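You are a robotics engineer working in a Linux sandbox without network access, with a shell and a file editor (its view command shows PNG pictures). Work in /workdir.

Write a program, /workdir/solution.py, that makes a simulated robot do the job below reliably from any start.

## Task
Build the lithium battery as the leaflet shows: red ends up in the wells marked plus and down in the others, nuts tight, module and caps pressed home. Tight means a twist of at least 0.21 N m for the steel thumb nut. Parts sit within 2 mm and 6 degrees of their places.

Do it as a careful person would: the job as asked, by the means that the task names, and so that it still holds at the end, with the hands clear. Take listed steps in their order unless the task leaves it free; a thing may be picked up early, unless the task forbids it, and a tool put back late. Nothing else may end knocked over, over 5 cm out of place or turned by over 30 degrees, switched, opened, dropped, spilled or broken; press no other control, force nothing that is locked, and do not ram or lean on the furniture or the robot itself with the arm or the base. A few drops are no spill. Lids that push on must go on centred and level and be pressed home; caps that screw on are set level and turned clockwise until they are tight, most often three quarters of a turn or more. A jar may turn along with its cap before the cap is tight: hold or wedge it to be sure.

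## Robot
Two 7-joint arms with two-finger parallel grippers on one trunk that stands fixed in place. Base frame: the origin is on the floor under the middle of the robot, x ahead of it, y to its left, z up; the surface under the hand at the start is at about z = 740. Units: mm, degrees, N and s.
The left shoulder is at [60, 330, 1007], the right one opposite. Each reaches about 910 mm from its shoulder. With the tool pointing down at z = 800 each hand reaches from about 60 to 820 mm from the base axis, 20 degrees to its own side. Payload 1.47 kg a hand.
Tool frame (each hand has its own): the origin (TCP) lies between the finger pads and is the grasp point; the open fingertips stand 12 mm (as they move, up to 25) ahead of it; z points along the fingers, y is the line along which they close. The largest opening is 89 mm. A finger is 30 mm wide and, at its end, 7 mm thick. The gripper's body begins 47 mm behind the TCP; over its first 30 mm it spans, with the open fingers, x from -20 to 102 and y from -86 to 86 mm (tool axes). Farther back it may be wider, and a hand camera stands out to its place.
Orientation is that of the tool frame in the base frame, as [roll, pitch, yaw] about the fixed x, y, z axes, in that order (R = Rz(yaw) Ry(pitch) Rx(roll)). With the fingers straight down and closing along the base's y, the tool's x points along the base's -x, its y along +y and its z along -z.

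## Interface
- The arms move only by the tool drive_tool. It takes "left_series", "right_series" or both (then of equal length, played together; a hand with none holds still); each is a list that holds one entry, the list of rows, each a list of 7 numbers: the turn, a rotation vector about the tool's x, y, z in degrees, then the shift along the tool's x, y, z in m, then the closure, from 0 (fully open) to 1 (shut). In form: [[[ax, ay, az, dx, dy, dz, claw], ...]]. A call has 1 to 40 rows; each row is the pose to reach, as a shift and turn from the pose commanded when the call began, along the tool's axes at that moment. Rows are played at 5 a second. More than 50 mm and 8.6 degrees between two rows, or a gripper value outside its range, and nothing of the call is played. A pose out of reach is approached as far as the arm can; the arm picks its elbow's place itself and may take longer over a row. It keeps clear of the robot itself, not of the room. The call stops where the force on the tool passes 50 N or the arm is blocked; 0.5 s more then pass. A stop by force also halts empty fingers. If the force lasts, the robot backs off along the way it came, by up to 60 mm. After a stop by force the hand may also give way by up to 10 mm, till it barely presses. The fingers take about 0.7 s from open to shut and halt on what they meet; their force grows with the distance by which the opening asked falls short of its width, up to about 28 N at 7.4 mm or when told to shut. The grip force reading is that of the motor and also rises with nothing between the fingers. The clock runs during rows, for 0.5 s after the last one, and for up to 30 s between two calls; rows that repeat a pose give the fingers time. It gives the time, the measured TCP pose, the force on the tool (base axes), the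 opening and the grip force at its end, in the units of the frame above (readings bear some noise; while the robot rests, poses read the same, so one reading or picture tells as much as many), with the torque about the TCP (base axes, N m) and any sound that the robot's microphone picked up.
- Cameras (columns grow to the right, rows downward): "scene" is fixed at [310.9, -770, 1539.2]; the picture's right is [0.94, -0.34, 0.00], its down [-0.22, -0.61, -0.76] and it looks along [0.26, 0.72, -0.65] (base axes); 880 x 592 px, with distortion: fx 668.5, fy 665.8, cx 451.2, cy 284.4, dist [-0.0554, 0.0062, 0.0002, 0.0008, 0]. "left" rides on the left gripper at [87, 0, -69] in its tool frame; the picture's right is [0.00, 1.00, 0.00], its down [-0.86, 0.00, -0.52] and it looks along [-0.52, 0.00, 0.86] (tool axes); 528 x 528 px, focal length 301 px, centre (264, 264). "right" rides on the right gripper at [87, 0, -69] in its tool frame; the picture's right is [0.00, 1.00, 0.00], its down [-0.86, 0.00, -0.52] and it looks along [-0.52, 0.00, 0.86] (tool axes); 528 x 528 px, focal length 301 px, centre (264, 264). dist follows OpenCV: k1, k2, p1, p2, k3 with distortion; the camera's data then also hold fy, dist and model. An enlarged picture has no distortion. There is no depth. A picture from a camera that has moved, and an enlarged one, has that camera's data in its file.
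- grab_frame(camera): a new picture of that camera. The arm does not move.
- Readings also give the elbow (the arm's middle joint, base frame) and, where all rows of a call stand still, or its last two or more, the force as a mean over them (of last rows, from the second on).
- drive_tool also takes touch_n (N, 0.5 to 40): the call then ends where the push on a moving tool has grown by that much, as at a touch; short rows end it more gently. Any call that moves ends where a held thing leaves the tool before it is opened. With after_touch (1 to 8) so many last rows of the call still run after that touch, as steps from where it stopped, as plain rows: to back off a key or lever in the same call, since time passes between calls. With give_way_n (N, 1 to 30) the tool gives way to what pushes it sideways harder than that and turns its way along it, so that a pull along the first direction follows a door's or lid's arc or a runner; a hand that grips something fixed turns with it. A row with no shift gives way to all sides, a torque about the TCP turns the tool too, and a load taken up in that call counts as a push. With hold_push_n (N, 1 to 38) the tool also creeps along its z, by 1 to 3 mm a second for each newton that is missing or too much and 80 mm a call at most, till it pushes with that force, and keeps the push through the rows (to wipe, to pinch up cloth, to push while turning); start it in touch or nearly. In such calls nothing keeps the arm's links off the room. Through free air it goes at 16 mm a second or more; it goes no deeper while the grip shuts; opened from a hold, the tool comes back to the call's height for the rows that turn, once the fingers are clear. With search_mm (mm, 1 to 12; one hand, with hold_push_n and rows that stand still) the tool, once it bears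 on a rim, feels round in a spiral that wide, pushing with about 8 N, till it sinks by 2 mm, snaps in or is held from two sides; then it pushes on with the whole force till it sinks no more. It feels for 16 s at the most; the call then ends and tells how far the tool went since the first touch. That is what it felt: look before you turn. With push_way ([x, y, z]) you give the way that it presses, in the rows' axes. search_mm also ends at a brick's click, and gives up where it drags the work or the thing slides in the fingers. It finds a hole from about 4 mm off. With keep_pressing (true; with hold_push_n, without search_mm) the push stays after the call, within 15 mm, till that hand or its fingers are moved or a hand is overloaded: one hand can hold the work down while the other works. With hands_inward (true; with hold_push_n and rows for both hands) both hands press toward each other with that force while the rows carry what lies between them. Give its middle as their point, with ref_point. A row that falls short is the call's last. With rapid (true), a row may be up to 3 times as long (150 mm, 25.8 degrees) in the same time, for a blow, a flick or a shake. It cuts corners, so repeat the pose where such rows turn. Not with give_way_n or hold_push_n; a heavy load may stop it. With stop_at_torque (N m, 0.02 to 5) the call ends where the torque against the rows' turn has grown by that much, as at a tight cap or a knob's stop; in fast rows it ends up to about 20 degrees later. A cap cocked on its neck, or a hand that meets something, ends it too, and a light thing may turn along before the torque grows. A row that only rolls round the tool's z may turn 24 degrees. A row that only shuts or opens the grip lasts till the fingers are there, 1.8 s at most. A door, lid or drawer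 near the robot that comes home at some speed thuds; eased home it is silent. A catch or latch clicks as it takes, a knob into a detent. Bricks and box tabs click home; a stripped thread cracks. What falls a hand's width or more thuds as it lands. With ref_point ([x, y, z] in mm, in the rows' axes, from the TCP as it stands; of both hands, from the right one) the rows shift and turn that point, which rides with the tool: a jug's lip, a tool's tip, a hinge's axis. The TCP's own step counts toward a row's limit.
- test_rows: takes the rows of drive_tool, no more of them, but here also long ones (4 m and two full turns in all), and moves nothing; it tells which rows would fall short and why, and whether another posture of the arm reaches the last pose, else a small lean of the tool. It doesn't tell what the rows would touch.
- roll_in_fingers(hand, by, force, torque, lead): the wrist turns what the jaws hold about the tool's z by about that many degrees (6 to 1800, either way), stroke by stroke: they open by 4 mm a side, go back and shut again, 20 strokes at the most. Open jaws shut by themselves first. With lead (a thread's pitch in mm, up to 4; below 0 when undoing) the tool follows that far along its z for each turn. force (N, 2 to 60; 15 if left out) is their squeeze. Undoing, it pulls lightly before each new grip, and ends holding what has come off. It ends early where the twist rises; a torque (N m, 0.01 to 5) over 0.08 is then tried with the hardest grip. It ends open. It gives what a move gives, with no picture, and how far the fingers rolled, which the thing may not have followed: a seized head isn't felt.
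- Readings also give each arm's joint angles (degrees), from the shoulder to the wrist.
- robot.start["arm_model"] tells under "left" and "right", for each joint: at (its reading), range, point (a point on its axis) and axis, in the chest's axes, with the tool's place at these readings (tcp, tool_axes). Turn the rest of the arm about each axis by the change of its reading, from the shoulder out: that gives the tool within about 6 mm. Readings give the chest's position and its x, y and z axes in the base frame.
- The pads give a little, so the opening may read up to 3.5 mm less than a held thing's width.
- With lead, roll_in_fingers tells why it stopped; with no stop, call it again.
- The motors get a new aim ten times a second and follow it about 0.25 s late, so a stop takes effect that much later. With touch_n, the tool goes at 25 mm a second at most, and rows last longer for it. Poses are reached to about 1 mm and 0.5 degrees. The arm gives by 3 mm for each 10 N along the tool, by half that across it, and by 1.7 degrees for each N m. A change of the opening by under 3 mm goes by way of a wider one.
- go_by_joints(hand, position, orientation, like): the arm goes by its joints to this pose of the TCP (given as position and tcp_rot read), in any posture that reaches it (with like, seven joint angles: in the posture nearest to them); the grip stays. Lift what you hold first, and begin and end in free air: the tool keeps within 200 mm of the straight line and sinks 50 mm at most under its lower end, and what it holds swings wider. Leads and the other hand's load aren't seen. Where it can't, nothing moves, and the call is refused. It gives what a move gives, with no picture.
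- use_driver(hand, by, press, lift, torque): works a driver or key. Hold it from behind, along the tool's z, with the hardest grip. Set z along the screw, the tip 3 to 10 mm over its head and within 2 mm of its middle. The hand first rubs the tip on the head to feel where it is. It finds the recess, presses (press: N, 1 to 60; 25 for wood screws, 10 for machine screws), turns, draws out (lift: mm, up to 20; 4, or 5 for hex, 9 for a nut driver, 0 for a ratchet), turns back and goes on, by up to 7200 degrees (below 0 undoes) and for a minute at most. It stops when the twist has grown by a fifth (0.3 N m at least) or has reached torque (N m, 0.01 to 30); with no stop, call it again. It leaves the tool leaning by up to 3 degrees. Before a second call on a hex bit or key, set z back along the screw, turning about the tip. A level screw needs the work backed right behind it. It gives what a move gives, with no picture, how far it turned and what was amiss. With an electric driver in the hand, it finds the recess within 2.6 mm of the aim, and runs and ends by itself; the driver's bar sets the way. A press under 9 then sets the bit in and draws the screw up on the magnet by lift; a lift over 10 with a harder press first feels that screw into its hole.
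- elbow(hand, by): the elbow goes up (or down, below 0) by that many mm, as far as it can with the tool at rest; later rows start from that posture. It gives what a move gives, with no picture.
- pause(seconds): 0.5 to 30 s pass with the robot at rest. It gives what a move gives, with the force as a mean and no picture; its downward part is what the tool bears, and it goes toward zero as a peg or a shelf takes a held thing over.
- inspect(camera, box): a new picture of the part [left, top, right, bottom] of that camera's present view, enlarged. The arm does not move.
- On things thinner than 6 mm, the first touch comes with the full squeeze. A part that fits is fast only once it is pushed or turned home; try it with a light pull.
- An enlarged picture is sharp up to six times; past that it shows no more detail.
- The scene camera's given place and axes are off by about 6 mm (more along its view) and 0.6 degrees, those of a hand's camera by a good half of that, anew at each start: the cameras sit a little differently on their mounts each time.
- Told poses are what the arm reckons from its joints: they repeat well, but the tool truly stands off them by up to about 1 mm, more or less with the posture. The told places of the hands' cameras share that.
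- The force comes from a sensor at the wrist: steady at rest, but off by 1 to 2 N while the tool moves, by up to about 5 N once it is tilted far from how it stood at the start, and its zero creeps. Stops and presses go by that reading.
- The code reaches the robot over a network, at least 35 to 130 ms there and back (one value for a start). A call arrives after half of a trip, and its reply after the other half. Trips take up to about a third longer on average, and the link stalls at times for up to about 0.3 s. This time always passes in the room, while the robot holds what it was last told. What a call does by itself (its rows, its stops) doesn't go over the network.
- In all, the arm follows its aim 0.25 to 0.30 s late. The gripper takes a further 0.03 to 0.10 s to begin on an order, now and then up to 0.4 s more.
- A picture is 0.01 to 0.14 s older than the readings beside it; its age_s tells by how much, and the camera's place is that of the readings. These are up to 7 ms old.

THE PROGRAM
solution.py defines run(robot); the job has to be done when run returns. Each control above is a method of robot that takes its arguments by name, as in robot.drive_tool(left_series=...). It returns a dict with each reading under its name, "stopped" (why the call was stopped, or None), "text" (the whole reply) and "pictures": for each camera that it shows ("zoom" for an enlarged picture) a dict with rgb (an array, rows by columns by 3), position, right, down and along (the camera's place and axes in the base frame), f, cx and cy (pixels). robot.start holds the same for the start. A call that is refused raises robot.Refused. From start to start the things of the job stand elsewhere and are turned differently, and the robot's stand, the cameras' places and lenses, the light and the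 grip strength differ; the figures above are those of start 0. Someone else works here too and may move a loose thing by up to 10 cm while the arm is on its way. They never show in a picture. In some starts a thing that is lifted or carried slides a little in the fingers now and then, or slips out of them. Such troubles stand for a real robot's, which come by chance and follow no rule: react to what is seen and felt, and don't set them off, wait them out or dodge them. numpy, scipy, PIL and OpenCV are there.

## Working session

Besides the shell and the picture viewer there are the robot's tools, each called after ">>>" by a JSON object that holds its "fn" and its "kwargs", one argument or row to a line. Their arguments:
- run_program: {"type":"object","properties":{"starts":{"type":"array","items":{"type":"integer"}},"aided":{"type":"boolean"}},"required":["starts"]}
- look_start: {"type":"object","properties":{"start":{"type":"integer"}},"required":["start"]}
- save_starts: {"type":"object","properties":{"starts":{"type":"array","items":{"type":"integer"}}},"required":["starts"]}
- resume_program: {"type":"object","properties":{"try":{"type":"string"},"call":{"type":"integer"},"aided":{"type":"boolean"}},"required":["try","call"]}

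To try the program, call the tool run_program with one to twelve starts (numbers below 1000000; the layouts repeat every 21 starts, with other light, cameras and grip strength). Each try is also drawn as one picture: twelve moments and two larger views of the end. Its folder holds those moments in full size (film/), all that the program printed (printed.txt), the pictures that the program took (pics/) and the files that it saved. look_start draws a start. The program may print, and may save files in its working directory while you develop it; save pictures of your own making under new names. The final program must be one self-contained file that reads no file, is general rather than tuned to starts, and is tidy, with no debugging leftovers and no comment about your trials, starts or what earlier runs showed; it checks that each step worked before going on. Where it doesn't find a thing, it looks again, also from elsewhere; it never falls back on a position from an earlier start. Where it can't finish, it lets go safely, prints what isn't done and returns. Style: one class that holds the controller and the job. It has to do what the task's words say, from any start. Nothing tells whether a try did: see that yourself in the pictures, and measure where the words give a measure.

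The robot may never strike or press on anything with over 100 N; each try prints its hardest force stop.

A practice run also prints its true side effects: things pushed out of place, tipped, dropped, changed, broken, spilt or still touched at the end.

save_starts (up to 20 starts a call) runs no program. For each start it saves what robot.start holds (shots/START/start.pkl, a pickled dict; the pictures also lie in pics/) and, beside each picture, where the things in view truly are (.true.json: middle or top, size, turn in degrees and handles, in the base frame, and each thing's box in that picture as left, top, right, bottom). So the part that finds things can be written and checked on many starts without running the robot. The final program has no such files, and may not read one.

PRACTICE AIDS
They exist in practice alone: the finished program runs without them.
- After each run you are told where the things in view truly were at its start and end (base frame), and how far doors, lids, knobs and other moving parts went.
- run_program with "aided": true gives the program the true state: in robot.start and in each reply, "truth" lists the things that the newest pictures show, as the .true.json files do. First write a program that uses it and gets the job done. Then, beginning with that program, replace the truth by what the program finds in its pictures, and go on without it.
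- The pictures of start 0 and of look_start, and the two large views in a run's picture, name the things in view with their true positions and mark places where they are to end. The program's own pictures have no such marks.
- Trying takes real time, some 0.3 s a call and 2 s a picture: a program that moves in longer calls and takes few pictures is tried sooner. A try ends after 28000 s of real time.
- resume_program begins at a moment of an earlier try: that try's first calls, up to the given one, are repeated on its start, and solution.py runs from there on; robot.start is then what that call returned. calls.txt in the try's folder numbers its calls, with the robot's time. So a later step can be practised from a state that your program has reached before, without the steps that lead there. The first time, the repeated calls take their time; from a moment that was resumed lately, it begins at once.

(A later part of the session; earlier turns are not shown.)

```bash
cd /workdir; cat src/g_job.py; cat dev/z1.py dev/trace.py dev/rv.py dev/mv.py
```

```text
    # ------------------------------------------------------------ handling

    @staticmethod
    def backed_off(tool, distance):
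        """The tool pose raised by a distance along the planes of its pads."""
        upward = Z - tool[2, 1] * tool[:3, 1]
        return shifted(distance * upward / upward[2]) @ tool

    def come_down(self, tool, overshoot=0, target=None):
        """Comes down to a tool pose, by touch where anything is near; returns how far short of it the hand ends."""
        points, load = self.outside(), self.load and self.load.thing
        guard = np.clip(10 - clearance(self.relief_without(load), tool[None], points, 10)[0], 15, 110)
        self.move(raised(self.backed_off(tool, min(guard, 30)), max(guard - 30, 0)))
        if target and self.follow(target, [self.look_at(target)], least=0.25) is False:
            raise Trouble(f"the {target.kind} is not where it was")
        return self.feel(self.backed_off(tool, min(guard, 30)), self.backed_off(tool, -overshoot)) - overshoot

    def draw_back(self):
        """Raises the hand and its load to the height at which it travels."""
        tool = self.tool()
        height = max(CRUISE - placed(tool, self.outside())[:, 2].min(), 45)
        self.move(self.backed_off(tool, 30), raised(self.backed_off(tool, 30), height - 30))

    def take(self, move):
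        """Grips a part as planned, after a last look at it, and lifts it."""
        thing = move.thing
        self.use(move.hand)
        self.open_to(move.way.opening)
        thing.pose = move.start
        self.travel(raised(thing.pose @ move.grip, self.lift(thing.kind, thing.pose)))
        views = [self.look(), self.look_at(thing)]
        for other in list(self.things):
            if other.kind in PINCHES and self.follow(other, views, least=0.45 if other is thing else 0.25) is False:
                raise Trouble(f"the {other.kind} is not where it was")
        tool = thing.pose @ move.grip
        self.failures.append(tool)
        if self.come_down(tool, target=thing) > 2.5:
            raise Trouble(f"the fingers met something on their way to the {thing.kind}")
        self.open_to(0)
        if not max(move.way.width - 4.5, 0.8) < self.read("finger_gap") < move.way.width + 2.5:
            raise Trouble(f"the fingers did not close on the {thing.kind}")
        slack = (inverse(self.tool()) @ tool)[:3, 3] * (1, 0, 1)
        self.load = Record(thing=thing, way=move.way, pose=shifted(slack) @ inverse(move.grip), origin=thing.pose)
        self.draw_back()
        self.failures.pop()

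    def check_load(self, views):
        """Sees how the part sits in the fingers; a thin sheet cannot leave their plane."""
        thing, tool = self.load.thing, self.tool()
        freedom = IN_PLANE if thing.kind == "divider" else 1
        if self.follow(thing, views, 3, np.multiply(GRIPPED, freedom), tool, 0.7) is False:
            self.follow(thing, views, 10, np.multiply(SLID, freedom), tool, max(thing.quality + 0.1, 0.45))
        self.load.pose = inverse(tool) @ thing.pose

    def release(self):
        """Lets go of the load and draws back; returns the part."""
        thing, opening, self.load = self.load.thing, self.load.way.opening, None
        thing.examined = False
        self.open_to(opening)
        self.draw_back()
        return thing

    def put_down(self, pose):
        self.travel(raised(pose @ inverse(self.load.pose), self.lift(self.load.thing.kind, pose)))
        self.check_load([self.look_at(self.load.thing)])
        self.come_down(pose @ inverse(self.load.pose), 2)
        self.release()

    def attempt(self, *steps):
        """Does each of the steps as far as it goes."""
        for step in steps:
            try:
                step()
            except Trouble as trouble:
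                print(f"Trouble: {trouble}")

    def recover(self, trouble):
        """Puts back whatever is held, clears the hand and looks everything over again."""
        print(f"Trouble: {trouble}")
        self.attempt(self.get_clear, self.get_clear, self.let_go, self.survey)

    def get_clear(self):
        if self.opening[self.hand] == 0 and not self.load:
            self.open_to(min(self.read("finger_gap") + 12, WIDEST))
        if placed(self.tool(), self.outside())[:, 2].min() < CRUISE - 5:
            self.draw_back()
        if self.load:
            self.put_down(self.load.origin)

    def choose(self, kind, goal):
        """The next move that brings a part of this kind toward the goal.  What may lie anyhow is examined first."""
        things = self.of_kind(kind)
        if not things:
            raise Trouble(f"no {kind} is in sight")
        for thing in things:
            if not thing.examined and (kind in SMALL_PARTS or kind == "cell" and abs(thing.pose[2, 2]) < 0.95):
                self.examine(thing)
        return self.plan(things, goal, [self.handicap(thing, goal) for thing in things])

    def handicap(self, thing, goal):
        """Cells that stand the right way up go first, and of those the ones that the growing battery would hem in."""
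        if thing.kind != "cell":
            return 0
        wrong = thing.pose[2, 2] > -0.9 if goal[2, 2] < 0 else thing.pose[2, 2] < -0.9
        apart = abs(placed(inverse(self.holder.pose), thing.pose[:3, 3])[:2]) > (170, 200)
        return 20 * wrong + 3 * apart.any() - 40 * (length((thing.pose - goal)[:2, 3]) < 20)

    def make_room(self):
        """Moves small parts away from beside the holder while the hand can still get at them."""
        lid = dict(SEATS)["lid"]
        built = Record(pose=self.holder.pose, shape=joined(SHAPES["holder"], SHAPES["lid"], lid))
        relief = relief_of([built, *self.of_kind("tray"), *self.of_kind("leaflet")])
        for thing in [thing for thing in self.things if thing.kind in SMALL_PARTS]:
            if length((thing.pose - built.pose)[:3, 3]) > 260 or self.efforts(thing.kind, thing.pose, relief)[0].min() < 4:
                continue
            if not thing.examined:
                self.examine(thing)
            try:
                move = self.plan([thing], built.pose @ dict(SEATS)[thing.kind], ahead=[built])
            except Trouble:
                continue
            self.take(move)
            self.put_down(move.end)

    # ------------------------------------------------------------ the job

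    def line_up(self, seat):
        """Looks at the holder and at the load, and returns the tool pose that seats the one on the other."""
        views = [self.look(), self.look_at(self.load.thing)]
        self.check_load(views)
        self.find_holder(views)
        return self.holder.pose @ seat @ inverse(self.load.pose)

    def carry(self, seat):
        """Carries the load over its seat, wherever the holder stands by then."""
        kind, self.offered = self.load.thing.kind, True
        tool = self.holder.pose @ seat @ inverse(self.load.pose)
        for _ in range(3):
            self.travel(raised(tool, self.lift(kind, self.holder.pose @ seat)))
            expected, tool = tool, self.line_up(seat)
            if length((tool - expected)[:3, 3]) < 12:
                return tool
        raise Trouble("the holder does not stay in its place")

    def lower_onto(self, seat, above, within, step=4.5):
        """Lowers the load by touch till it is within a height of its seat, trying a little aside if it is not."""
        tool = self.carry(seat)
        for nudge in NUDGES:
            self.move(raised(tool, above))
            tool = shifted(nudge) @ self.line_up(seat)
            end = raised(tool, -2)
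            if (self.feel(raised(tool, above - 2), end, step=step) < within + 2
                    or self.feel(end, force=8, step=1.5) < within + 2):
                return
        raise Trouble(f"the {self.load.thing.kind} does not go into its place")

    def sits(self, thing, seat):
        """Whether a part is seen in its place, from where the hand is or else from two more sides."""
        for wish in (None, (0, 0), (0, 55)):
            thing.pose = self.holder.pose @ seat
            if wish:
                self.aim(thing.pose[:3, 3], 280, *wish)
            views = [self.look(), self.look_at(thing)]
            self.find_holder(views)
            thing.pose = goal = self.holder.pose @ seat
            there = self.follow(thing, views, 4, (3, 3, 0.3, 2, 2, 2), least=0.33 if thing.kind == "divider" else 0.5)
            if there and length((thing.pose - goal)[:3, 3]) < 2.5 and angle_between(thing.pose[:3, 2], goal[:3, 2]) < 5:
                return True
        self.follow(thing, views, 12, LOOSE)
        return False

    def confirm(self, thing, seat):
        if not self.sits(thing, seat):
            raise Trouble(f"the {thing.kind} does not sit in its place")
        self.attach(thing, seat)

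    def attach(self, thing, seat):
        """Makes a part in its place a piece of the holder."""
        self.forget(thing)
        self.to_come[thing.kind] -= 1
        self.offered = False
        self.holder.shape = self.shapes["holder"] = joined(self.holder.shape, thing.shape, seat)

    def fit_cell(self, seat):
        self.lower_onto(seat, 32, 4)
        self.confirm(self.release(), seat)

    def fit_divider(self, seat):
        """Sets one corner into its slot first, and slides it against the slot's end so that the other corner clears."""
        tool = self.carry(seat)
        for nudge in NUDGES[:4]:
            self.move(raised(tool, 50))
            tool, free = shifted(nudge) @ self.line_up(seat), self.read("ft_force")
            across, along = self.holder.pose[:3, :2].T
            along = along * np.sign(along @ tool[:3, 2] + 1e-3)
            dipped = about(tool, 3 * np.cross(Z, along), self.holder.pose[:3, 3] + 100 * along + 9 * Z)
            if self.feel(*[shifted(height * Z - 3 * along) @ dipped for height in (42, 24)]) > 3:
                continue
            centred = shifted(0.45 * ((self.read("ft_force") - free) @ across) * across)
            dipped, tool = centred @ dipped, centred @ tool
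            self.move(shifted(24 * Z + along) @ dipped, shifted(21 * Z + 0.5 * along) @ tool, step=2, dwell=2)
            if self.feel(raised(tool, -1), force=7) < 9:
                return self.confirm(self.release(), seat)
        raise Trouble("the divider does not go into its slots")

    def fit_lid(self, seat):
        self.lower_onto(seat, 26, 2.5)
        self.confirm(self.release(), seat)

    def fit_module(self, seat):
        self.lower_onto(seat, 20, 12, step=2)
        self.snap_home(seat, 22, search_mm=3)

    def fit_cap(self, seat):
        self.lower_onto(seat, 25, 4, step=3)
        self.snap_home(seat, 15)

    def snap_home(self, seat, force, **options):
        """Presses the load till it snaps; if no snap is heard, the fingertips press it once more."""
        if not self.snaps:
            self.press(force, **options)
        thing = self.release()
        if not self.snaps:
            self.follow(thing, [self.look_at(thing)], 6, LOOSE)
            if length((thing.pose - self.holder.pose @ seat)[:2, 3]) > 3:
                raise Trouble(f"the {thing.kind} has missed its place")
            self.press_top(thing, seat)
        self.confirm(thing, seat)

    def press_top(self, thing, seat):
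        """Presses a part home with the shut fingertips."""
        top = (self.holder.pose @ seat)[:3, 3] + thing.shape.hull[:, 2].max() * Z
        if np.isnan(postures(self.arms[self.hand], tool_at(top + 70 * Z, self.bearing(top)))[0]):
            self.use(OTHER[self.hand])
        tool = tool_at(top + fingertip(0) * Z, self.bearing(top))
        self.open_to(0)
        self.travel(raised(tool, 40))
        self.move(raised(tool, 14))
        self.feel(raised(tool, -2), step=2)
        self.press(30)
        short = self.tool()[2, 3] - tool[2, 3]
        self.draw_back()
        self.open_to(50)
        if not self.snaps and short > 1.5:
            raise Trouble(f"the {thing.kind} does not snap home")

    def take_over(self, kind, seat):
        """Accepts a part that has got into its place in spite of trouble; returns whether there is one."""
        goal, self.offered = self.holder.pose @ seat, False
        near = [thing for thing in self.of_kind(kind) if length((thing.pose - goal)[:3, 3]) < 15]
        thing = near[0] if near else Record(kind=kind, shape=SHAPES[kind])
        if kind == "nut" or not self.sits(thing, seat):
            return False
        if kind in SMALL_PARTS:
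            self.press_top(thing, seat)
        self.attach(thing, seat)
        return True

    def bring(self, kind, seat):
        """Brings one part into its place, by way of stops if need be."""
        if self.offered and self.take_over(kind, seat):
            return None
        for _ in range(8):
            goal = raised(self.holder.pose @ seat, 6 * (kind == "divider"))
            move = self.choose(kind, goal)
            self.take(move)
            if move.final:
                self.snaps = 0
                return getattr(self, "fit_" + kind.split()[-1])(seat @ inverse(goal) @ move.end)
            self.put_down(move.end)
        raise Trouble(f"the {kind} was set down too often")

    # ------------------------------------------------------------ nuts

    def round_nut(self, centre):
        """The tool pose round a nut, wound back for a clockwise stroke."""
        return tool_at(centre + 22.8 * Z, self.bearing(centre) + STROKE / 2)

    def roll(self, angle, gap, pace=23.9, **options):
        """Sets the fingers, and then rolls the tool about its z; clockwise it follows the thread."""
        angles = np.linspace(0, angle, int(abs(angle) / pace) + 2)
        return self.drive(np.outer(angles, [0, 0, 1, 0, 0, PITCH / 360 * (angle > 0)]), gap, **options)

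    def stroke(self, angle, gap=23, **options):
        """Turns the nut between the fingers, opens them and winds back; returns whether the turn was stopped."""
        start = self.aimed[self.hand]
        stopped = self.roll(angle, gap, **options)["stopped"]
        self.roll(60 - (turn_of(inverse(start) @ self.aimed[self.hand])[2] + 60) % 360, NUT_OPENING)
        return stopped

    def fit_nut(self, seat):
        """Sets a nut on its stud and turns it till the thread holds it against a light pull."""
        goal = self.holder.pose @ seat
        winding = turn_of(self.round_nut(goal[:3, 3]) @ self.load.pose @ inverse(goal))[2]
        self.lower_onto(raised(seat, THREAD_LENGTH) @ turned(Z, winding), 14, 5, step=2)
        self.press(5, search_mm=3)
        load, self.load = self.load, None
        self.stroke(STROKE, 0, pace=8, hold_push_n=2, ref_point=load.pose[:3, 3].tolist())
        tool = self.round_nut(load.thing.pose[:3, 3])
        for _ in range(3):
            self.move(tool)
            self.stroke(STROKE, hold_push_n=2)
            self.move(tool)
            self.open_to(0)
            if self.move(raised(tool, 3), step=0.5, dwell=2, touch_n=3)["stopped"]:
                self.open_to(NUT_OPENING)
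                self.draw_back()
                return self.attach(load.thing, seat)
            self.feel(raised(tool, -1), step=1)
            self.open_to(NUT_OPENING)
        self.open_to(0)
        self.load, load.pose = load, inverse(tool) @ shifted(load.thing.pose[:3, 3])
        raise Trouble("the nut does not take the thread")

    def gauge_nut(self, seat):
        """Looks at a nut on its stud from two sides; returns its middle and how far it is above the lid."""
        for _ in range(3):
            centre, views = (self.holder.pose @ seat)[:3, 3], []
            if np.isnan(postures(self.arms[self.hand], raised(self.round_nut(centre), 50))[0]):
                self.use(OTHER[self.hand])
            self.open_to(NUT_OPENING)
            for turn in (180, 0):
                self.travel(raised(self.round_nut(centre), 50) @ turned(Z, turn))
                views += [self.look(), self.look(centre, 50)]
            self.find_holder(views)
            lid, nut = (Record(kind=kind, shape=SHAPES[kind], pose=self.holder.pose @ pose)
                        for kind, pose in (("lid", dict(SEATS)["lid"]), ("nut", raised(seat, 3))))
            if (length(nut.pose[:3, 3] - centre) < 15 and self.follow(lid, views, 3, (1, 1, 1, 1, 0.3, 1))
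                    and self.follow(nut, views, 6, (1, 1, 6, 1, 1, 0.1))):
                return nut.pose[:3, 3], (inverse(lid.pose) @ nut.pose)[2, 3] + LID_SEAT - seat[2, 3]
        raise Trouble("the nut cannot be seen on its stud")

    def run_down(self, seat):
        """Turns a nut till it is just above the lid: one nut alone would lever the lid's other end up."""
        for _ in range(5):
            centre, gap = self.gauge_nut(seat)
            if gap < 1.3:
                return
            self.come_down(self.round_nut(centre))
            angle = (gap - 0.75) / PITCH * 360
            for share in np.diff(np.r_[0:angle:STROKE, angle]):
                self.stroke(share)
            self.draw_back()
        raise Trouble("the nut does not run down")

    def twist(self):
        """The greatest steady twist that the nut stands while the pads creep over one of its teeth."""
        start, loose, twists = self.aimed[self.hand], self.read("moment")[2], [0]
        while len(twists) < 13 and max(twists) < FIRM - 0.04:
            self.drive([[0, 0, 0, 0, 0, 0]] + [[0, 0, 3, 0, 0, 0]] * 3, 0)
            twists.append(self.read("moment")[2] - loose)
        self.open_to(NUT_OPENING)
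        self.move(start)
        return max(twists)

    def tighten(self, seat):
        """Turns a nut till it bears, then as firmly as the fingers can, and feels that it is tight."""
        self.come_down(self.round_nut(self.gauge_nut(seat)[0]))
        for _ in range(5):
            if self.stroke(STROKE, 0, pace=8, stop_at_torque=BEARING):
                break
        for _ in range(3):
            self.stroke(STROKE, 0, pace=8, stop_at_torque=FIRM)
            if self.twist() > TIGHT:
                return self.draw_back()
        raise Trouble("the nut does not get tight")

    # ------------------------------------------------------------ the whole

    def persist(self, step, *arguments):
        for _ in range(5):
            try:
                return step(*arguments)
            except Trouble as trouble:
                self.recover(trouble)
        raise Trouble("a step failed again and again")

    def steps(self):
        """The job in the leaflet's order: what each step achieves, its method and its arguments."""
        first, second = (seat for kind, seat in SEATS if kind == "nut")
        steps = []
        for kind, seat in SEATS:
            steps += [("", self.make_room)] * (kind == "cell")
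            steps += [(f"{kind} in its place", self.bring, kind, seat)]
            steps += [("nut run down", self.run_down, seat)] * (kind == "nut")
            steps += [("nut tight", self.tighten, each) for each in (second, first, second) if seat is second]
        return steps

    def let_go(self):
        """Sets down what is still held, right below the hand."""
        if self.load:
            tool = self.tool()
            self.feel(raised(tool, TABLE - placed(tool, self.outside())[:, 2].min()), step=9)
            self.release()

    def build(self):
        steps = self.steps()
        try:
            self.find_station()
            self.persist(self.find_parts)
            for name, *step in steps[len(self.done):]:
                self.persist(*step)
                self.done.append(name)
        except Trouble as trouble:
            left = Counter(name for name, *_ in steps[len(self.done):] if name)
            print(f"Stopped, as {trouble}.  Not done:", ", ".join(f"{name} ({count} x)" for name, count in left.items()))
        self.attempt(self.get_clear, self.let_go, self.rest)


def run(robot):
    BatteryBuilder(robot).build()

_Traced = BatteryBuilder
class BatteryBuilder(_Traced):
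    def steps(self):
        return ([(k, self.bring, k, s) for k, s in SEATS if k == 'nut'] + [("", self.swap)]
                + [(k, self.bring, k, raised(s, -LID_SEAT)) for k, s in SEATS[-3:]])
    def fit_nut(self, seat):
        nut = self.load.thing; self.carry(raised(seat, 7)); self.offered = False; self.put_down(self.load.origin); nut.kind = 'spare'; self.to_come['nut'] -= 1
    def swap(self):
        lid = self.of_kind('lid')[0]; self.to_come['lid'] = 0; self.holder.kind = 'fixed'
        self.holder = lid; lid.kind = 'holder'; self.shapes['holder'] = lid.shape; self.shapes['fixed'] = SHAPES['holder']


# ======================= DEV TRACE (not part of the final program) =======================
import pickle as _pk, time as _tm, traceback as _tb, base64 as _b64, zlib as _zl, sys as _sys
np.set_printoptions(suppress=True, precision=2, linewidth=200)
_LOG = open('trace.txt', 'w', buffering=1)
_STATE = None
def _log(*a): print(*a, file=_LOG)
def _rig(F): return f"{F[:3,3].round(1)} {turn_of(F).round(1)}"
def _txt(r): return ' | '.join(l for l in r['text'].split('\n') if l.strip() and not l.startswith(('left_', 'right_', 'chest', 'time_s', 'truth', 'left joints', 'right joints', 'stopped', 'zoom', 'picture', 'head pan')))[:260]
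def _pack(b):
    d = {k: v for k, v in vars(b).items() if k not in ('robot', 'readings', 'shapes', '_fits')}
    names = {id(v): k for k, v in SHAPES.items()}
    class P(_pk.Pickler):
        def persistent_id(s, o):
            if id(o) in names: return names[id(o)]
            for k, ways in PINCHES.items() if isinstance(o, Record) else ():
                for i, w in enumerate(ways):
                    if w is o: return (k, i)
    import io; f = io.BytesIO(); P(f).dump(d); return _zl.compress(f.getvalue())
def _unpack(data):
    import io
    class U(_pk.Unpickler):
        def persistent_load(s, k): return SHAPES[k] if isinstance(k, str) else PINCHES[k[0]][k[1]]
    return U(io.BytesIO(_zl.decompress(data))).load()
_Plain = BatteryBuilder
class BatteryBuilder(_Plain):
    def __init__(self, robot):
        self._fits = open('fits.pkl', 'wb')
        if _STATE:
            vars(self).update(_unpack(_b64.b64decode(_STATE))); self.robot, self.readings = robot, dict(robot.start)
            self.shapes = dict(SHAPES, holder=self.holder.shape); self._resumed = True; self._np = 0; self.called = time.monotonic(); self.offered = getattr(self, 'offered', False)
            for t in self.things: t.examined = getattr(t, 'examined', False)
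        else:
            self._n = 0; self._np = 0; self._resumed = False; super().__init__(robot)
    def call(self, control, aim=None, may_stop=False, **a):
        self._n += 1
        try: r = super().call(control, aim, may_stop, **a)
        except Trouble as t:
            _log(f"  #{self._n} {control} TROUBLE {t} :: {_txt(self.readings)}"); raise
        if control == 'inspect':
            self._np += 1; self._pic = r['pictures']['zoom']
        elif control != 'pause' or _txt(r):
            o = {k: v for k, v in a.items() if not k.endswith('series') and k not in ('hand', 'position', 'orientation', 'like', 'push_way', 'ref_point')}
            n = len(a.get(self.hand + '_series', [[]])[0])
            _log(f"  #{self._n} t{r['time_s']:.0f} {self.hand[0]} {control[:5]}{n or ''} {self.tool()[:3,3].round(1)} g{self.read('finger_gap'):.1f} F{self.read('ft_force')} Mz{self.read('moment')[2]:.2f} {o or ''} {'STOP ' + str(r['stopped'])[:50] if r['stopped'] else ''} {_txt(r)}")
        return r
    def look(self, *a):
        v = super().look(*a); v.n = self._n
        cv2.imwrite(f'v{self._n}.jpg', self._pic['rgb'][:, :, ::-1], [cv2.IMWRITE_JPEG_QUALITY, 96])
        _pk.dump(('view', self._n, {k: x for k, x in self._pic.items() if k != 'rgb'}, self.hand, self.tool(), float(self.read('finger_gap'))), self._fits)
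        self._fits.flush(); return v
    def follow(self, thing, views, *a, **k):
        before = thing.pose; r = super().follow(thing, views, *a, **k)
        _pk.dump(('follow', [v.n for v in views], thing.kind, before, thing.pose, dict(self.mount)), self._fits)
        if r is False or thing.kind == 'holder' or (self.load and thing is self.load.thing) or length((thing.pose - before)[:3, 3]) > 3 or thing is getattr(self, '_target', None) or not any(t is thing for t in self.things):
            _log(f"    follow {thing.kind} {r} q{thing.quality:.2f} n{thing.seen} d{(thing.pose - before)[:3, 3].round(1)} r{turn_of(thing.pose @ inverse(before)).round(1)} at {thing.pose[:3,3].round(1)} v{[v.n for v in views][:3]}")
        return r
    def search(self, kind, views, *a):
        t0 = _tm.process_time(); r = super().search(kind, views, *a)
        _log(f"    search {kind} v{[v.n for v in views][:3]} {_tm.process_time() - t0:.1f}s:", '; '.join(f"{_rig(t.pose)} q{t.quality:.2f} n{t.seen}" for t in r)); return r
    def plan(self, things, *a, **k):
        t0 = _tm.process_time(); m = super().plan(things, *a, **k); A, B = m.start @ m.grip, m.end @ m.grip; self._target = m.thing
        _log(f"PLAN {things[0].kind} {m.hand} final={m.final} cost{m.cost:.1f} {m.start[:3,3].round()}->{m.end[:3,3].round()} lean {angle_between(A[:3,2],-Z):.0f}/{angle_between(B[:3,2],-Z):.0f} w{m.way.width} grip{inverse(m.grip)[:3,3].round(1)} {_tm.process_time() - t0:.1f}s"); return m
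    def save(self, what):
        open(f'state{self._n}.pkl', 'wb').write(_pack(self)); _log(f"== {what} call {self._n} t{self.readings['time_s']:.0f} done {len(self.done)}")
    def persist(self, step, *a):
        if step.__name__ not in ('make_room', 'find_parts'): self.save(f"{step.__name__} {a[0] if a and isinstance(a[0], str) else ''}")
        return super().persist(step, *a)
    def gauge_nut(self, seat):
        r = super().gauge_nut(seat); _log(f"GAUGE {r[0]} gap {r[1]:.2f}"); return r
    def recover(self, trouble):
        _log(f"!! RECOVER {trouble}"); self.save('recover'); return super().recover(trouble)
    def find_station(self):
        if not self._resumed: super().find_station(); _log('mounts', *[_rig(m) for m in self.mount.values()], 'holder', _rig(self.holder.pose), 'bias', self.bias, [e.pose[:3, 3] for e in self.eye.values()])
    def find_parts(self):
        if not self._resumed: super().find_parts()
    def examine(self, thing):
        super().examine(thing); _log(f"EXAMINED {thing.kind} {thing.pose[:3,3].round(1)} t{angle_between(thing.pose[:3,2], Z):.0f} q{thing.quality:.2f}")
    def twist(self):
        r = super().twist(); _log(f"TWIST {r:.2f}"); return r
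    def survey(self):
        super().survey(); _log('survey', {k: len(self.of_kind(k)) - n for k, n in self.to_come.items() if len(self.of_kind(k)) != n})
    def build(self):
        try: super().build()
        except BaseException: _tb.print_exc(file=_LOG); print('CRASH', _tb.format_exc()[-300:])
        self.save('end')
"""replay views of a traced run"""
import sys,os; sys.path.insert(0,'/workdir/dev')
os.environ.setdefault('OMP_NUM_THREADS','1'); os.environ.setdefault('OPENBLAS_NUM_THREADS','1')
from off import *
import io,zlib
def unpack(data):
    class U(pickle.Unpickler):
        def persistent_load(s,k): return SHAPES[k] if isinstance(k,str) else PINCHES[k[0]][k[1]]
    return U(io.BytesIO(zlib.decompress(data))).load()
class Run:
    def __init__(s,name):
        s.dir=(glob.glob(f'/workdir/runs/{name}')+glob.glob('/workdir/runs/%s_start%s'%tuple((name.split('_')+[0])[:2]))+glob.glob(f'/workdir/runs/{name}*'))[0]; s.views={}; s.follows=[]; f=open(s.dir+'/fits.pkl','rb')
        while True:
            try: r=pickle.load(f)
            except Exception: break
            if r[0]=='view': s.views[r[1]]=r[2:]
            else: s.follows.append(r[1:])
        s.states=sorted(int(p.split('state')[-1][:-4]) for p in glob.glob(s.dir+'/state*.pkl'))
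    def at(s,n):
        k=max([k for k in s.states if k<=n],default=s.states[0]); b=BatteryBuilder.__new__(BatteryBuilder)
        vars(b).update(unpack(open(f'{s.dir}/state{k}.pkl','rb').read())); b.shapes=dict(SHAPES,holder=b.holder.shape); b.called=np.inf; return b
    def rgb(s,n): return cv2.imread(f'{s.dir}/v{n}.jpg')
    def view(s,b,n):
        pic,hand,tool,gap=s.views[n]; v=b.make_view(dict(pic,rgb=s.rgb(n)[:,:,::-1]),hand,tool,gap); v.n=n; v.tool=tool; return v
    def fits(s,n,kind=None): return [f for f in s.follows if n in f[0] and kind in (None,f[1])]
    def overlay(s,n):
        b=s.at(n); last={}
        for f in s.fits(n): last[(f[1],*(f[2][:2,3]//12))]=f; b.mount=f[4]
        b.things=[Record(kind=f[1],shape=b.shapes[f[1]],pose=f[3]) for f in last.values()]
        im=show(b,s.view(b,n),b.things); cv2.putText(im,str(n),(4,20),0,.7,(255,255,255),2); return im
def sheet(ims,cols,size=None,name='a'):
    ims=[cv2.resize(i,(size,size),interpolation=cv2.INTER_AREA) if size else i for i in ims]; cv2.imwrite(f'/workdir/view/{name}.png',mont(ims,cols))
if __name__=='__main__':
    r=Run(sys.argv[1]); ns=[int(a) for a in sys.argv[2:] if a.isdigit()]
    sheet([r.rgb(n) if 'raw' in sys.argv else r.overlay(n) for n in ns],min(3,len(ns)),420 if len(ns)>2 else None)
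"""sheet of overlays from several runs: RUN:n,n RUN:n  [raw] [cols=3] [size=420]"""
from rv import *
ims=[]; opt=dict(a.split('=') for a in sys.argv[1:] if '=' in a)
for a in sys.argv[1:]:
    if ':' in a:
        name,ns=a.split(':'); r=Run(name+'/') if False else Run(name)
        for n in map(int,ns.split(',')):
            ims.append(r.rgb(n) if 'raw' in sys.argv else r.overlay(n))
sheet(ims,int(opt.get('cols',3)),int(opt.get('size',420)))
```

```bash
cd /workdir; for s in 0 2 3 5 6 7 11 12 13 14 17 18; do echo "--- $s"; grep -E "^(!!|==|EXAMINED|survey|PLAN)" runs/023_start$s/trace.txt | cut -c1-170 | head -50; done 2>&1 | head -330
```

```text
--- 0
survey {}
== bring nut call 76 t146 done 0
EXAMINED nut [ 701.4 -281.4  751. ] t0 q0.96
EXAMINED nut [ 734.9 -380.7  751. ] t180 q0.88
PLAN nut right final=True cost2.7 [ 701. -281.  751.]->[585.  99. 847.] lean 0/0 w27.2 grip[ 0.  -0.  29.8] 0.9s
== bring nut call 110 t192 done 1
PLAN nut right final=False cost21.9 [ 735. -380.  751.]->[ 487. -428.  753.] lean 60/30 w27.2 grip[-8.8 -0.  21.3] 30.8s
EXAMINED nut [ 486.4 -427.9  754.3] t88 q0.88
PLAN nut right final=False cost9.0 [ 486. -428.  754.]->[ 652. -262.  762.] lean 36/52 w27.2 grip[-5.2 -0.  25.5] 4.4s
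EXAMINED nut [ 651.5 -262.7  762. ] t0 q0.99
PLAN nut right final=True cost0.0 [ 652. -263.  762.]->[ 585. -176.  847.] lean 0/0 w27.2 grip[ 0.  -0.  20.8] 0.7s
== swap  call 180 t313 done 2
== bring module call 180 t313 done 3
EXAMINED module [ 317.8 -261.6  755.7] t36 q0.96
PLAN module left final=True cost4.4 [ 318. -262.  756.]->[440. -55. 787.] lean 29/7 w67.6 grip[ 0.5 -0.  14.9] 0.2s
== bring black cap call 214 t365 done 4
EXAMINED black cap [ 532.7 -310.5  761. ] t0 q1.00
PLAN black cap right final=True cost0.2 [ 533. -310.  761.]->[ 482. -142.  775.] lean 0/0 w19.7 grip[ 0. -0. 19.] 1.2s
== bring red cap call 248 t403 done 5
EXAMINED red cap [ 720.7 -171.2  749.6] t180 q0.96
PLAN red cap right final=False cost28.6 [ 721. -171.  750.]->[ 683. -487.  750.] lean 30/60 w19.7 grip[-5.5 -0.  28.7] 41.2s
EXAMINED red cap [ 681.5 -487.1  751.2] t92 q0.94
PLAN red cap right final=False cost13.8 [ 682. -487.  751.]->[ 697. -427.  750.] lean 32/60 w19.7 grip[-0.5 -0.  24. ] 8.1s
EXAMINED red cap [ 698.8 -423.6  750. ] t0 q1.00
PLAN red cap right final=True cost0.3 [ 699. -424.  750.]->[462.  51. 776.] lean 0/0 w19.7 grip[ 0. -0. 19.] 1.2s
== end call 335 t568 done 6
--- 2
survey {}
== bring nut call 75 t143 done 0
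EXAMINED nut [ 612.2 -466.1  751. ] t0 q0.97
EXAMINED nut [ 416.8 -461.2  752.6] t65 q0.79
PLAN nut right final=True cost2.6 [ 612. -466.  751.]->[536.  48. 846.] lean 0/0 w27.2 grip[ 0.  -0.  29.8] 1.0s
== bring nut call 109 t194 done 1
PLAN nut right final=False cost7.3 [ 417. -461.  753.]->[ 646. -523.  751.] lean 35/30 w27.2 grip[ 0.3 -0.  24.3] 5.3s
EXAMINED nut [ 646.6 -524.7  751. ] t0 q0.94
PLAN nut right final=True cost0.0 [ 647. -525.  751.]->[ 535. -226.  847.] lean 0/0 w27.2 grip[ 0.  -0.  20.8] 1.0s
== swap  call 153 t255 done 2
== bring module call 153 t255 done 3
EXAMINED module [ 652.6 -272.   758.1] t0 q0.91
PLAN module right final=True cost1.7 [ 653. -272.  758.]->[374. -90. 786.] lean 7/7 w29.6 grip[-1.2 -0.  21.2] 0.2s
== bring black cap call 186 t300 done 4
EXAMINED black cap [ 624.9 -200.7  760.8] t0 q1.00
PLAN black cap right final=True cost0.6 [ 625. -201.  761.]->[340.   4. 775.] lean 0/0 w19.7 grip[ 0. -0. 22.] 0.9s
!! RECOVER the black cap slipped out of the fingers
== recover call 204 t324 done 4
survey {}
!! RECOVER the black cap is not where it was
== recover call 260 t389 done 4
survey {}
!! RECOVER the black cap is not where it was
== recover call 304 t442 done 4
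survey {}
!! RECOVER the black cap is not where it was
== recover call 348 t496 done 4
survey {}
!! RECOVER the black cap is not where it was
== recover call 392 t547 done 4
survey {}
== end call 422 t578 done 4
--- 3
survey {}
== bring nut call 72 t133 done 0
EXAMINED nut [ 611.6 -102.2  752.7] t1 q0.95
EXAMINED nut [ 370.3 -451.7  751. ] t180 q0.87
PLAN nut right final=True cost0.9 [ 612. -102.  753.]->[487.  98. 847.] lean 1/0 w27.2 grip[ 0.  -0.  26.8] 1.7s
!! RECOVER the nut is not where it was
== recover call 92 t161 done 0
survey {}
EXAMINED nut [605.9 -26.6 752.8] t1 q0.97
PLAN nut right final=True cost0.9 [606. -27. 753.]->[487.  98. 847.] lean 1/0 w27.2 grip[ 0.  -0.  26.8] 1.5s
== bring nut call 152 t237 done 1
PLAN nut right final=False cost37.9 [ 369. -451.  751.]->[ 430. -355.  762.] lean 0/0 w27.2 grip[-0.  -0.  16.8] 27.2s
EXAMINED nut [ 430.5 -355.8  762. ] t180 q0.93
PLAN nut left final=False cost34.5 [ 431. -356.  762.]->[477. 365. 753.] lean 60/30 w27.2 grip[-7.5 -0.  19.8] 29.3s
EXAMINED nut [477.  366.6 753.9] t88 q0.94
PLAN nut left final=False cost17.5 [477. 367. 754.]->[342. 395. 753.] lean 2/0 w27.2 grip[ 5.  -0.  18.8] 31.3s
EXAMINED nut [342.5 394.6 754.1] t89 q0.94
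PLAN nut left final=False cost11.7 [342. 395. 754.]->[ 310. -460.  751.] lean 29/60 w27.2 grip[-6.2 -0.  24.8] 2.2s
EXAMINED nut [ 309.9 -461.   752.3] t1 q0.95
PLAN nut right final=True cost0.3 [ 310. -461.  752.]->[ 484. -177.  847.] lean 1/0 w27.2 grip[ 0.  -0.  23.8] 1.0s
== swap  call 278 t494 done 2
== bring module call 278 t494 done 3
EXAMINED module [ 629.5 -341.   754.8] t90 q0.81
PLAN module right final=False cost15.6 [ 629. -341.  755.]->[ 565. -491.  755.] lean 15/15 w67.6 grip[-0.7  0.  11.4] 14.7s
EXAMINED module [ 565.2 -491.5  756.2] t90 q0.85
PLAN module right final=False cost8.8 [ 565. -491.  756.]->[ 580. -431.  756.] lean 30/24 w67.6 grip[ 1.1  0.  11.9] 4.5s
EXAMINED module [ 579.8 -431.   755.7] t36 q0.92
PLAN module right final=True cost1.7 [ 580. -431.  756.]->[325. -37. 787.] lean 28/7 w67.6 grip[ 0.5  0.  14.9] 0.3s
== bring black cap call 368 t633 done 4
EXAMINED black cap [ 252.1 -347.1  761. ] t0 q1.00
PLAN black cap right final=True cost2.2 [ 252. -347.  761.]->[292.  59. 776.] lean 15/15 w19.7 grip[ 7.8 -0.  21.6] 1.0s
== bring red cap call 401 t671 done 5
EXAMINED red cap [ 553.8 -240.1  761. ] t0 q1.00
PLAN red cap right final=True cost0.4 [ 554. -240.  761.]->[ 291. -137.  776.] lean 0/0 w19.7 grip[ 0. -0. 19.] 1.1s
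== end call 434 t709 done 6
--- 5
survey {}
== bring nut call 76 t146 done 0
EXAMINED nut [ 464.9 -295.1  762. ] t0 q1.00
!! RECOVER the nut is not where it was
== recover call 97 t179 done 0
survey {}
!! RECOVER the nut is not where it was
== recover call 144 t246 done 0
survey {}
!! RECOVER the nut is not where it was
== recover call 191 t312 done 0
survey {}
EXAMINED nut [ 555.7 -417.5  753.5] t90 q0.91
PLAN nut right final=True cost0.4 [ 465. -296.  762.]->[586.  97. 847.] lean 0/0 w27.2 grip[ 0.  -0.  20.8] 1.2s
== bring nut call 251 t397 done 1
PLAN nut right final=False cost9.4 [ 556. -417.  753.]->[ 682. -490.  751.] lean 37/52 w27.2 grip[-5.2 -0.  25.5] 3.7s
EXAMINED nut [ 682.2 -489.8  751. ] t0 q0.96
PLAN nut right final=True cost0.0 [ 682. -490.  751.]->[ 585. -177.  847.] lean 0/0 w27.2 grip[ 0.  -0.  20.8] 1.0s
== swap  call 295 t456 done 2
== bring module call 295 t456 done 3
EXAMINED module [ 717.6 -125.2  755.7] t36 q1.00
PLAN module right final=False cost8.9 [ 718. -125.  756.]->[ 697. -430.  756.] lean 9/9 w67.6 grip[-7.1 -0.  11.2] 3.8s
EXAMINED module [ 697.6 -430.3  755.7] t36 q0.96
PLAN module right final=True cost2.0 [ 698. -430.  756.]->[426. -46. 786.] lean 29/7 w67.6 grip[-0.5  0.  14.9] 0.2s
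== bring black cap call 351 t539 done 4
EXAMINED black cap [ 648.1 -257.3  761. ] t0 q1.00
PLAN black cap right final=True cost0.5 [ 648. -257.  761.]->[394.  63. 775.] lean 0/0 w19.7 grip[ 0. -0. 19.] 0.9s
== bring red cap call 384 t576 done 5
EXAMINED red cap [ 645.  -307.5  761. ] t0 q1.00
PLAN red cap right final=True cost1.3 [ 645. -307.  761.]->[ 385. -132.  775.] lean 0/0 w19.7 grip[-7. -0. 19.] 1.0s
== end call 421 t616 done 6
--- 6
survey {}
== bring nut call 75 t141 done 0
EXAMINED nut [ 625.1 -234.4  762. ] t0 q0.92
!! RECOVER the nut is not where it was
== recover call 96 t174 done 0
survey {}
!! RECOVER the nut is not where it was
== recover call 143 t240 done 0
survey {}
!! RECOVER the nut is not where it was
== recover call 190 t306 done 0
survey {}
!! RECOVER the nut is not where it was
== recover call 238 t377 done 0
survey {}
!! RECOVER the nut is not where it was
== recover call 284 t441 done 0
survey {}
== end call 315 t486 done 0
--- 7
== end call 5 t14 done 0
--- 11
survey {}
== bring nut call 73 t137 done 0
EXAMINED nut [ 468.9 -460.4  751. ] t0 q0.97
EXAMINED nut [ 368.6 -362.8  762. ] t0 q0.90
PLAN nut right final=True cost0.3 [ 469. -460.  751.]->[586.  99. 847.] lean 0/0 w27.2 grip[ 0.  -0.  20.8] 2.0s
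== bring nut call 107 t183 done 1
PLAN nut right final=True cost0.2 [ 369. -363.  762.]->[ 585. -176.  847.] lean 0/0 w27.2 grip[ 0.  -0.  23.8] 1.2s
== swap  call 128 t208 done 2
== bring module call 128 t208 done 3
EXAMINED module [ 598.7 -280.1  766.7] t36 q0.94
PLAN module right final=True cost3.3 [ 599. -280.  767.]->[425. -39. 786.] lean 14/23 w67.6 grip[-2.   0.  18.1] 0.2s
== bring black cap call 161 t248 done 4
EXAMINED black cap [ 340.9 -272.9  761. ] t1 q0.99
PLAN black cap right final=True cost0.7 [ 341. -273.  761.]->[391.  59. 775.] lean 1/0 w19.7 grip[ 0. -0. 19.] 1.5s
== bring red cap call 194 t286 done 5
EXAMINED red cap [ 694.6 -173.1  749.7] t90 q0.93
PLAN red cap right final=False cost18.6 [ 695. -173.  750.]->[ 681. -488.  750.] lean 8/8 w19.7 grip[-7.  -0.  20.1] 32.5s
EXAMINED red cap [ 682.6 -487.6  749.7] t90 q0.87
PLAN red cap right final=False cost11.6 [ 683. -488.  750.]->[ 531. -353.  761.] lean 60/30 w19.7 grip[-6.8 -0.  24.2] 7.4s
EXAMINED red cap [ 530.8 -353.3  761. ] t0 q1.00
PLAN red cap right final=True cost0.3 [ 531. -353.  761.]->[ 392. -137.  775.] lean 0/0 w19.7 grip[ 0. -0. 19.] 1.4s
== end call 280 t428 done 6
--- 12
survey {}
== bring nut call 75 t135 done 0
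EXAMINED nut [ 500.1 -363.   762. ] t0 q0.92
EXAMINED nut [ 652. -305.  762.] t0 q0.89
PLAN nut right final=True cost0.2 [ 652. -305.  762.]->[585.  98. 846.] lean 0/0 w27.2 grip[ 0.  -0.  20.8] 1.7s
== bring nut call 109 t179 done 1
PLAN nut right final=True cost0.1 [ 500. -363.  762.]->[ 586. -176.  847.] lean 0/0 w27.2 grip[ 0.  -0.  20.8] 0.9s
== swap  call 130 t202 done 2
== bring module call 130 t202 done 3
EXAMINED module [ 433.2 -387.   769. ] t0 q1.00
PLAN module right final=True cost0.4 [ 433. -387.  769.]->[426. -39. 786.] lean 0/0 w67.6 grip[-0.   0.  13.1] 0.3s
== bring black cap call 163 t248 done 4
EXAMINED black cap [ 613.8 -409.7  749.7] t90 q0.89
PLAN black cap right final=False cost14.1 [ 614. -410.  750.]->[ 697. -428.  750.] lean 30/60 w19.7 grip[-1.8 -0.  25.5] 5.2s
EXAMINED black cap [ 697.3 -429.8  750. ] t0 q1.00
PLAN black cap right final=True cost0.7 [ 697. -430.  750.]->[381.  56. 775.] lean 0/0 w19.7 grip[ 7. -0. 19.] 1.2s
== bring red cap call 219 t321 done 5
EXAMINED red cap [ 376.6 -304.1  761. ] t0 q1.00
PLAN red cap right final=True cost0.8 [ 377. -304.  761.]->[ 394. -140.  776.] lean 0/0 w19.7 grip[ 7. -0. 22.] 1.6s
== end call 256 t361 done 6
--- 13
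survey {}
== bring nut call 72 t128 done 0
EXAMINED nut [ 627.2 -266.1  762. ] t0 q0.98
EXAMINED nut [ 448.1 -316.   762. ] t0 q0.99
PLAN nut right final=False cost4.4 [ 627. -266.  762.]->[601.  23. 762.] lean 0/0 w27.2 grip[ 0.  -0.  20.8] 12.5s
EXAMINED nut [602.   20.5 762. ] t0 q0.96
PLAN nut left final=True cost0.1 [602.  21. 762.]->[686. 148. 847.] lean 0/0 w27.2 grip[ 0.  -0.  20.8] 1.9s
== bring nut call 134 t220 done 1
PLAN nut right final=True cost0.9 [ 448. -317.  762.]->[ 685. -129.  847.] lean 0/0 w27.2 grip[ 0.  -0.  20.8] 1.1s
== swap  call 156 t247 done 2
== bring module call 156 t247 done 3
EXAMINED module [ 695.5 -219.9  766.7] t36 q0.91
PLAN module right final=False cost6.8 [ 696. -220.  767.]->[ 570. -292.  767.] lean 1/2 w67.6 grip[-0.7  0.  10.4] 5.0s
EXAMINED module [ 570.1 -291.5  766.7] t36 q0.98
PLAN module right final=True cost1.9 [ 570. -291.  767.]->[525.   8. 787.] lean 14/22 w67.6 grip[-1.3 -0.  14.1] 0.2s
== bring black cap call 212 t317 done 4
EXAMINED black cap [ 808.2 -197.7  750. ] t0 q1.00
PLAN black cap right final=True cost1.4 [ 808. -198.  750.]->[492. 109. 775.] lean 15/15 w19.7 grip[-0.8 -0.  21.6] 0.8s
== bring red cap call 245 t355 done 5
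EXAMINED red cap [ 592.6 -373.1  749.7] t90 q0.86
PLAN red cap right final=False cost13.4 [ 593. -373.  750.]->[ 705. -442.  750.] lean 30/60 w19.7 grip[-1.8 -0.  25.5] 6.6s
EXAMINED red cap [ 704.9 -442.1  750. ] t0 q1.00
PLAN red cap right final=True cost0.1 [ 705. -442.  750.]->[492. -86. 775.] lean 0/0 w19.7 grip[ 0. -0. 19.] 1.1s
== end call 302 t429 done 6
--- 14
survey {}
== bring nut call 75 t144 done 0
EXAMINED nut [593.3 -75.8 751. ] t180 q0.52
EXAMINED nut [ 393.4 -417.2  753.5] t90 q0.92
PLAN nut right final=False cost24.0 [ 393. -417.  753.]->[ 580. -489.  753.] lean 33/30 w27.2 grip[ 3.8 -0.  24.8] 27.2s
EXAMINED nut [ 583.  -492.5  753.5] t90 q0.81
PLAN nut right final=False cost12.7 [ 583. -493.  754.]->[ 550. -265.  762.] lean 61/30 w27.2 grip[-7.8 -0.  25.8] 4.6s
EXAMINED nut [ 549.8 -263.8  762. ] t0 q1.00
PLAN nut right final=True cost0.3 [ 550. -264.  762.]->[484.  98. 847.] lean 0/0 w27.2 grip[ 0.  -0.  20.8] 0.9s
== bring nut call 175 t316 done 1
PLAN nut left final=False cost42.1 [591. -79. 751.]->[ 310. -430.  751.] lean 30/30 w27.2 grip[-11.3  -0.   17.1] 26.7s
!! RECOVER the nut is not where it was
== recover call 212 t392 done 1
survey {}
!! RECOVER the nut is not where it was
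== recover call 259 t460 done 1
survey {}
EXAMINED nut [ 310.8 -427.2  752.5] t63 q0.81
PLAN nut right final=False cost7.4 [ 311. -427.  752.]->[ 581. -490.  751.] lean 33/30 w27.2 grip[-1.8 -0.  24.3] 4.9s
EXAMINED nut [ 580.4 -490.3  751. ] t0 q0.98
PLAN nut right final=True cost0.1 [ 580. -490.  751.]->[ 484. -176.  847.] lean 0/0 w27.2 grip[ 0.  -0.  20.8] 1.1s
== swap  call 348 t578 done 2
== bring module call 348 t578 done 3
EXAMINED module [ 449.8 -408.6  765.2] t31 q1.00
PLAN module right final=True cost3.1 [ 450. -409.  765.]->[324. -40. 787.] lean 39/7 w29.6 grip[-1.2 -0.  21.2] 0.3s
== bring black cap call 381 t623 done 4
EXAMINED black cap [ 552.4 -338.4  761. ] t0 q1.00
PLAN black cap right final=True cost1.2 [ 552. -338.  761.]->[299.  63. 775.] lean 0/0 w19.7 grip[-7. -0. 22.] 1.2s
== bring red cap call 414 t661 done 5
EXAMINED red cap [ 574.4 -214.3  761. ] t0 q1.00
PLAN red cap right final=True cost0.5 [ 574. -214.  761.]->[ 291. -132.  775.] lean 0/0 w19.7 grip[ 0. -0. 22.] 1.2s
== end call 447 t696 done 6
--- 17
survey {}
== bring nut call 75 t134 done 0
EXAMINED nut [ 794.5 -127.9  751. ] t0 q0.82
EXAMINED nut [ 495.4 -432.9  751. ] t0 q0.93
PLAN nut right final=False cost4.7 [ 495. -433.  751.]->[600. -11. 762.] lean 0/0 w27.2 grip[ 0.  -0.  20.8] 7.6s
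!! RECOVER the nut is not where it was
== recover call 95 t167 done 0
survey {}
EXAMINED nut [ 446.  -454.5  751. ] t0 q0.90
PLAN nut left final=False cost13.8 [ 446. -454.  751.]->[614. 409. 751.] lean 45/45 w27.2 grip[-4.9 -0.  26.5] 9.4s
EXAMINED nut [615.2 408.5 751. ] t0 q0.96
PLAN nut left final=True cost0.1 [615. 408. 751.]->[684.  98. 847.] lean 0/0 w27.2 grip[ 0.  -0.  20.8] 0.9s
== bring nut call 180 t275 done 1
PLAN nut right final=False cost7.4 [ 795. -128.  751.]->[ 736. -431.  751.] lean 15/15 w27.2 grip[-8.3 -0.  20.4] 2.6s
EXAMINED nut [ 736.7 -431.1  751. ] t0 q0.91
PLAN nut right final=True cost0.1 [ 737. -431.  751.]->[ 685. -177.  847.] lean 0/0 w27.2 grip[ 0.  -0.  20.8] 0.7s
== swap  call 225 t335 done 2
== bring module call 225 t335 done 3
EXAMINED module [ 649.  -463.2  748. ] t180 q0.92
PLAN module right final=False cost25.5 [ 649. -463.  748.]->[ 466. -431.  755.] lean 60/30 w67.6 grip[-4.1 -0.  25.9] 33.4s
EXAMINED module [ 466.5 -431.6  754.8] t90 q0.69
PLAN module right final=False cost9.6 [ 467. -432.  755.]->[ 676. -491.  756.] lean 30/24 w67.6 grip[ 1.1 -0.  11.9] 6.0s
EXAMINED module [ 676.3 -491.5  755.7] t36 q0.98
PLAN module right final=True cost2.0 [ 676. -492.  756.]->[496. -38. 787.] lean 29/7 w67.6 grip[-0.5  0.  14.9] 0.2s
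== bring black cap call 317 t510 done 4
EXAMINED black cap [ 547.5 -461.3  750. ] t0 q1.00
PLAN black cap right final=True cost0.4 [ 548. -461.  750.]->[441.  52. 776.] lean 0/0 w19.7 grip[ 0. -0. 19.] 1.2s
== bring red cap call 350 t544 done 5
EXAMINED red cap [ 737.7 -269.2  761. ] t0 q1.00
PLAN red cap right final=True cost0.3 [ 738. -269.  761.]->[ 480. -140.  775.] lean 0/0 w19.7 grip[ 0. -0. 22.] 0.9s
== end call 387 t584 done 6
--- 18
survey {}
== bring nut call 75 t145 done 0
EXAMINED nut [ 707.7 -191.1  751. ] t0 q0.94
!! RECOVER the nut is not where it was
== recover call 96 t180 done 0
survey {}
!! RECOVER the nut is not where it was
== recover call 143 t248 done 0
survey {}
!! RECOVER the nut is not where it was
== recover call 190 t314 done 0
survey {}
!! RECOVER the nut is not where it was
== recover call 238 t386 done 0
survey {}
!! RECOVER the nut is not where it was
== recover call 284 t453 done 0
survey {}
== end call 315 t498 done 0
```

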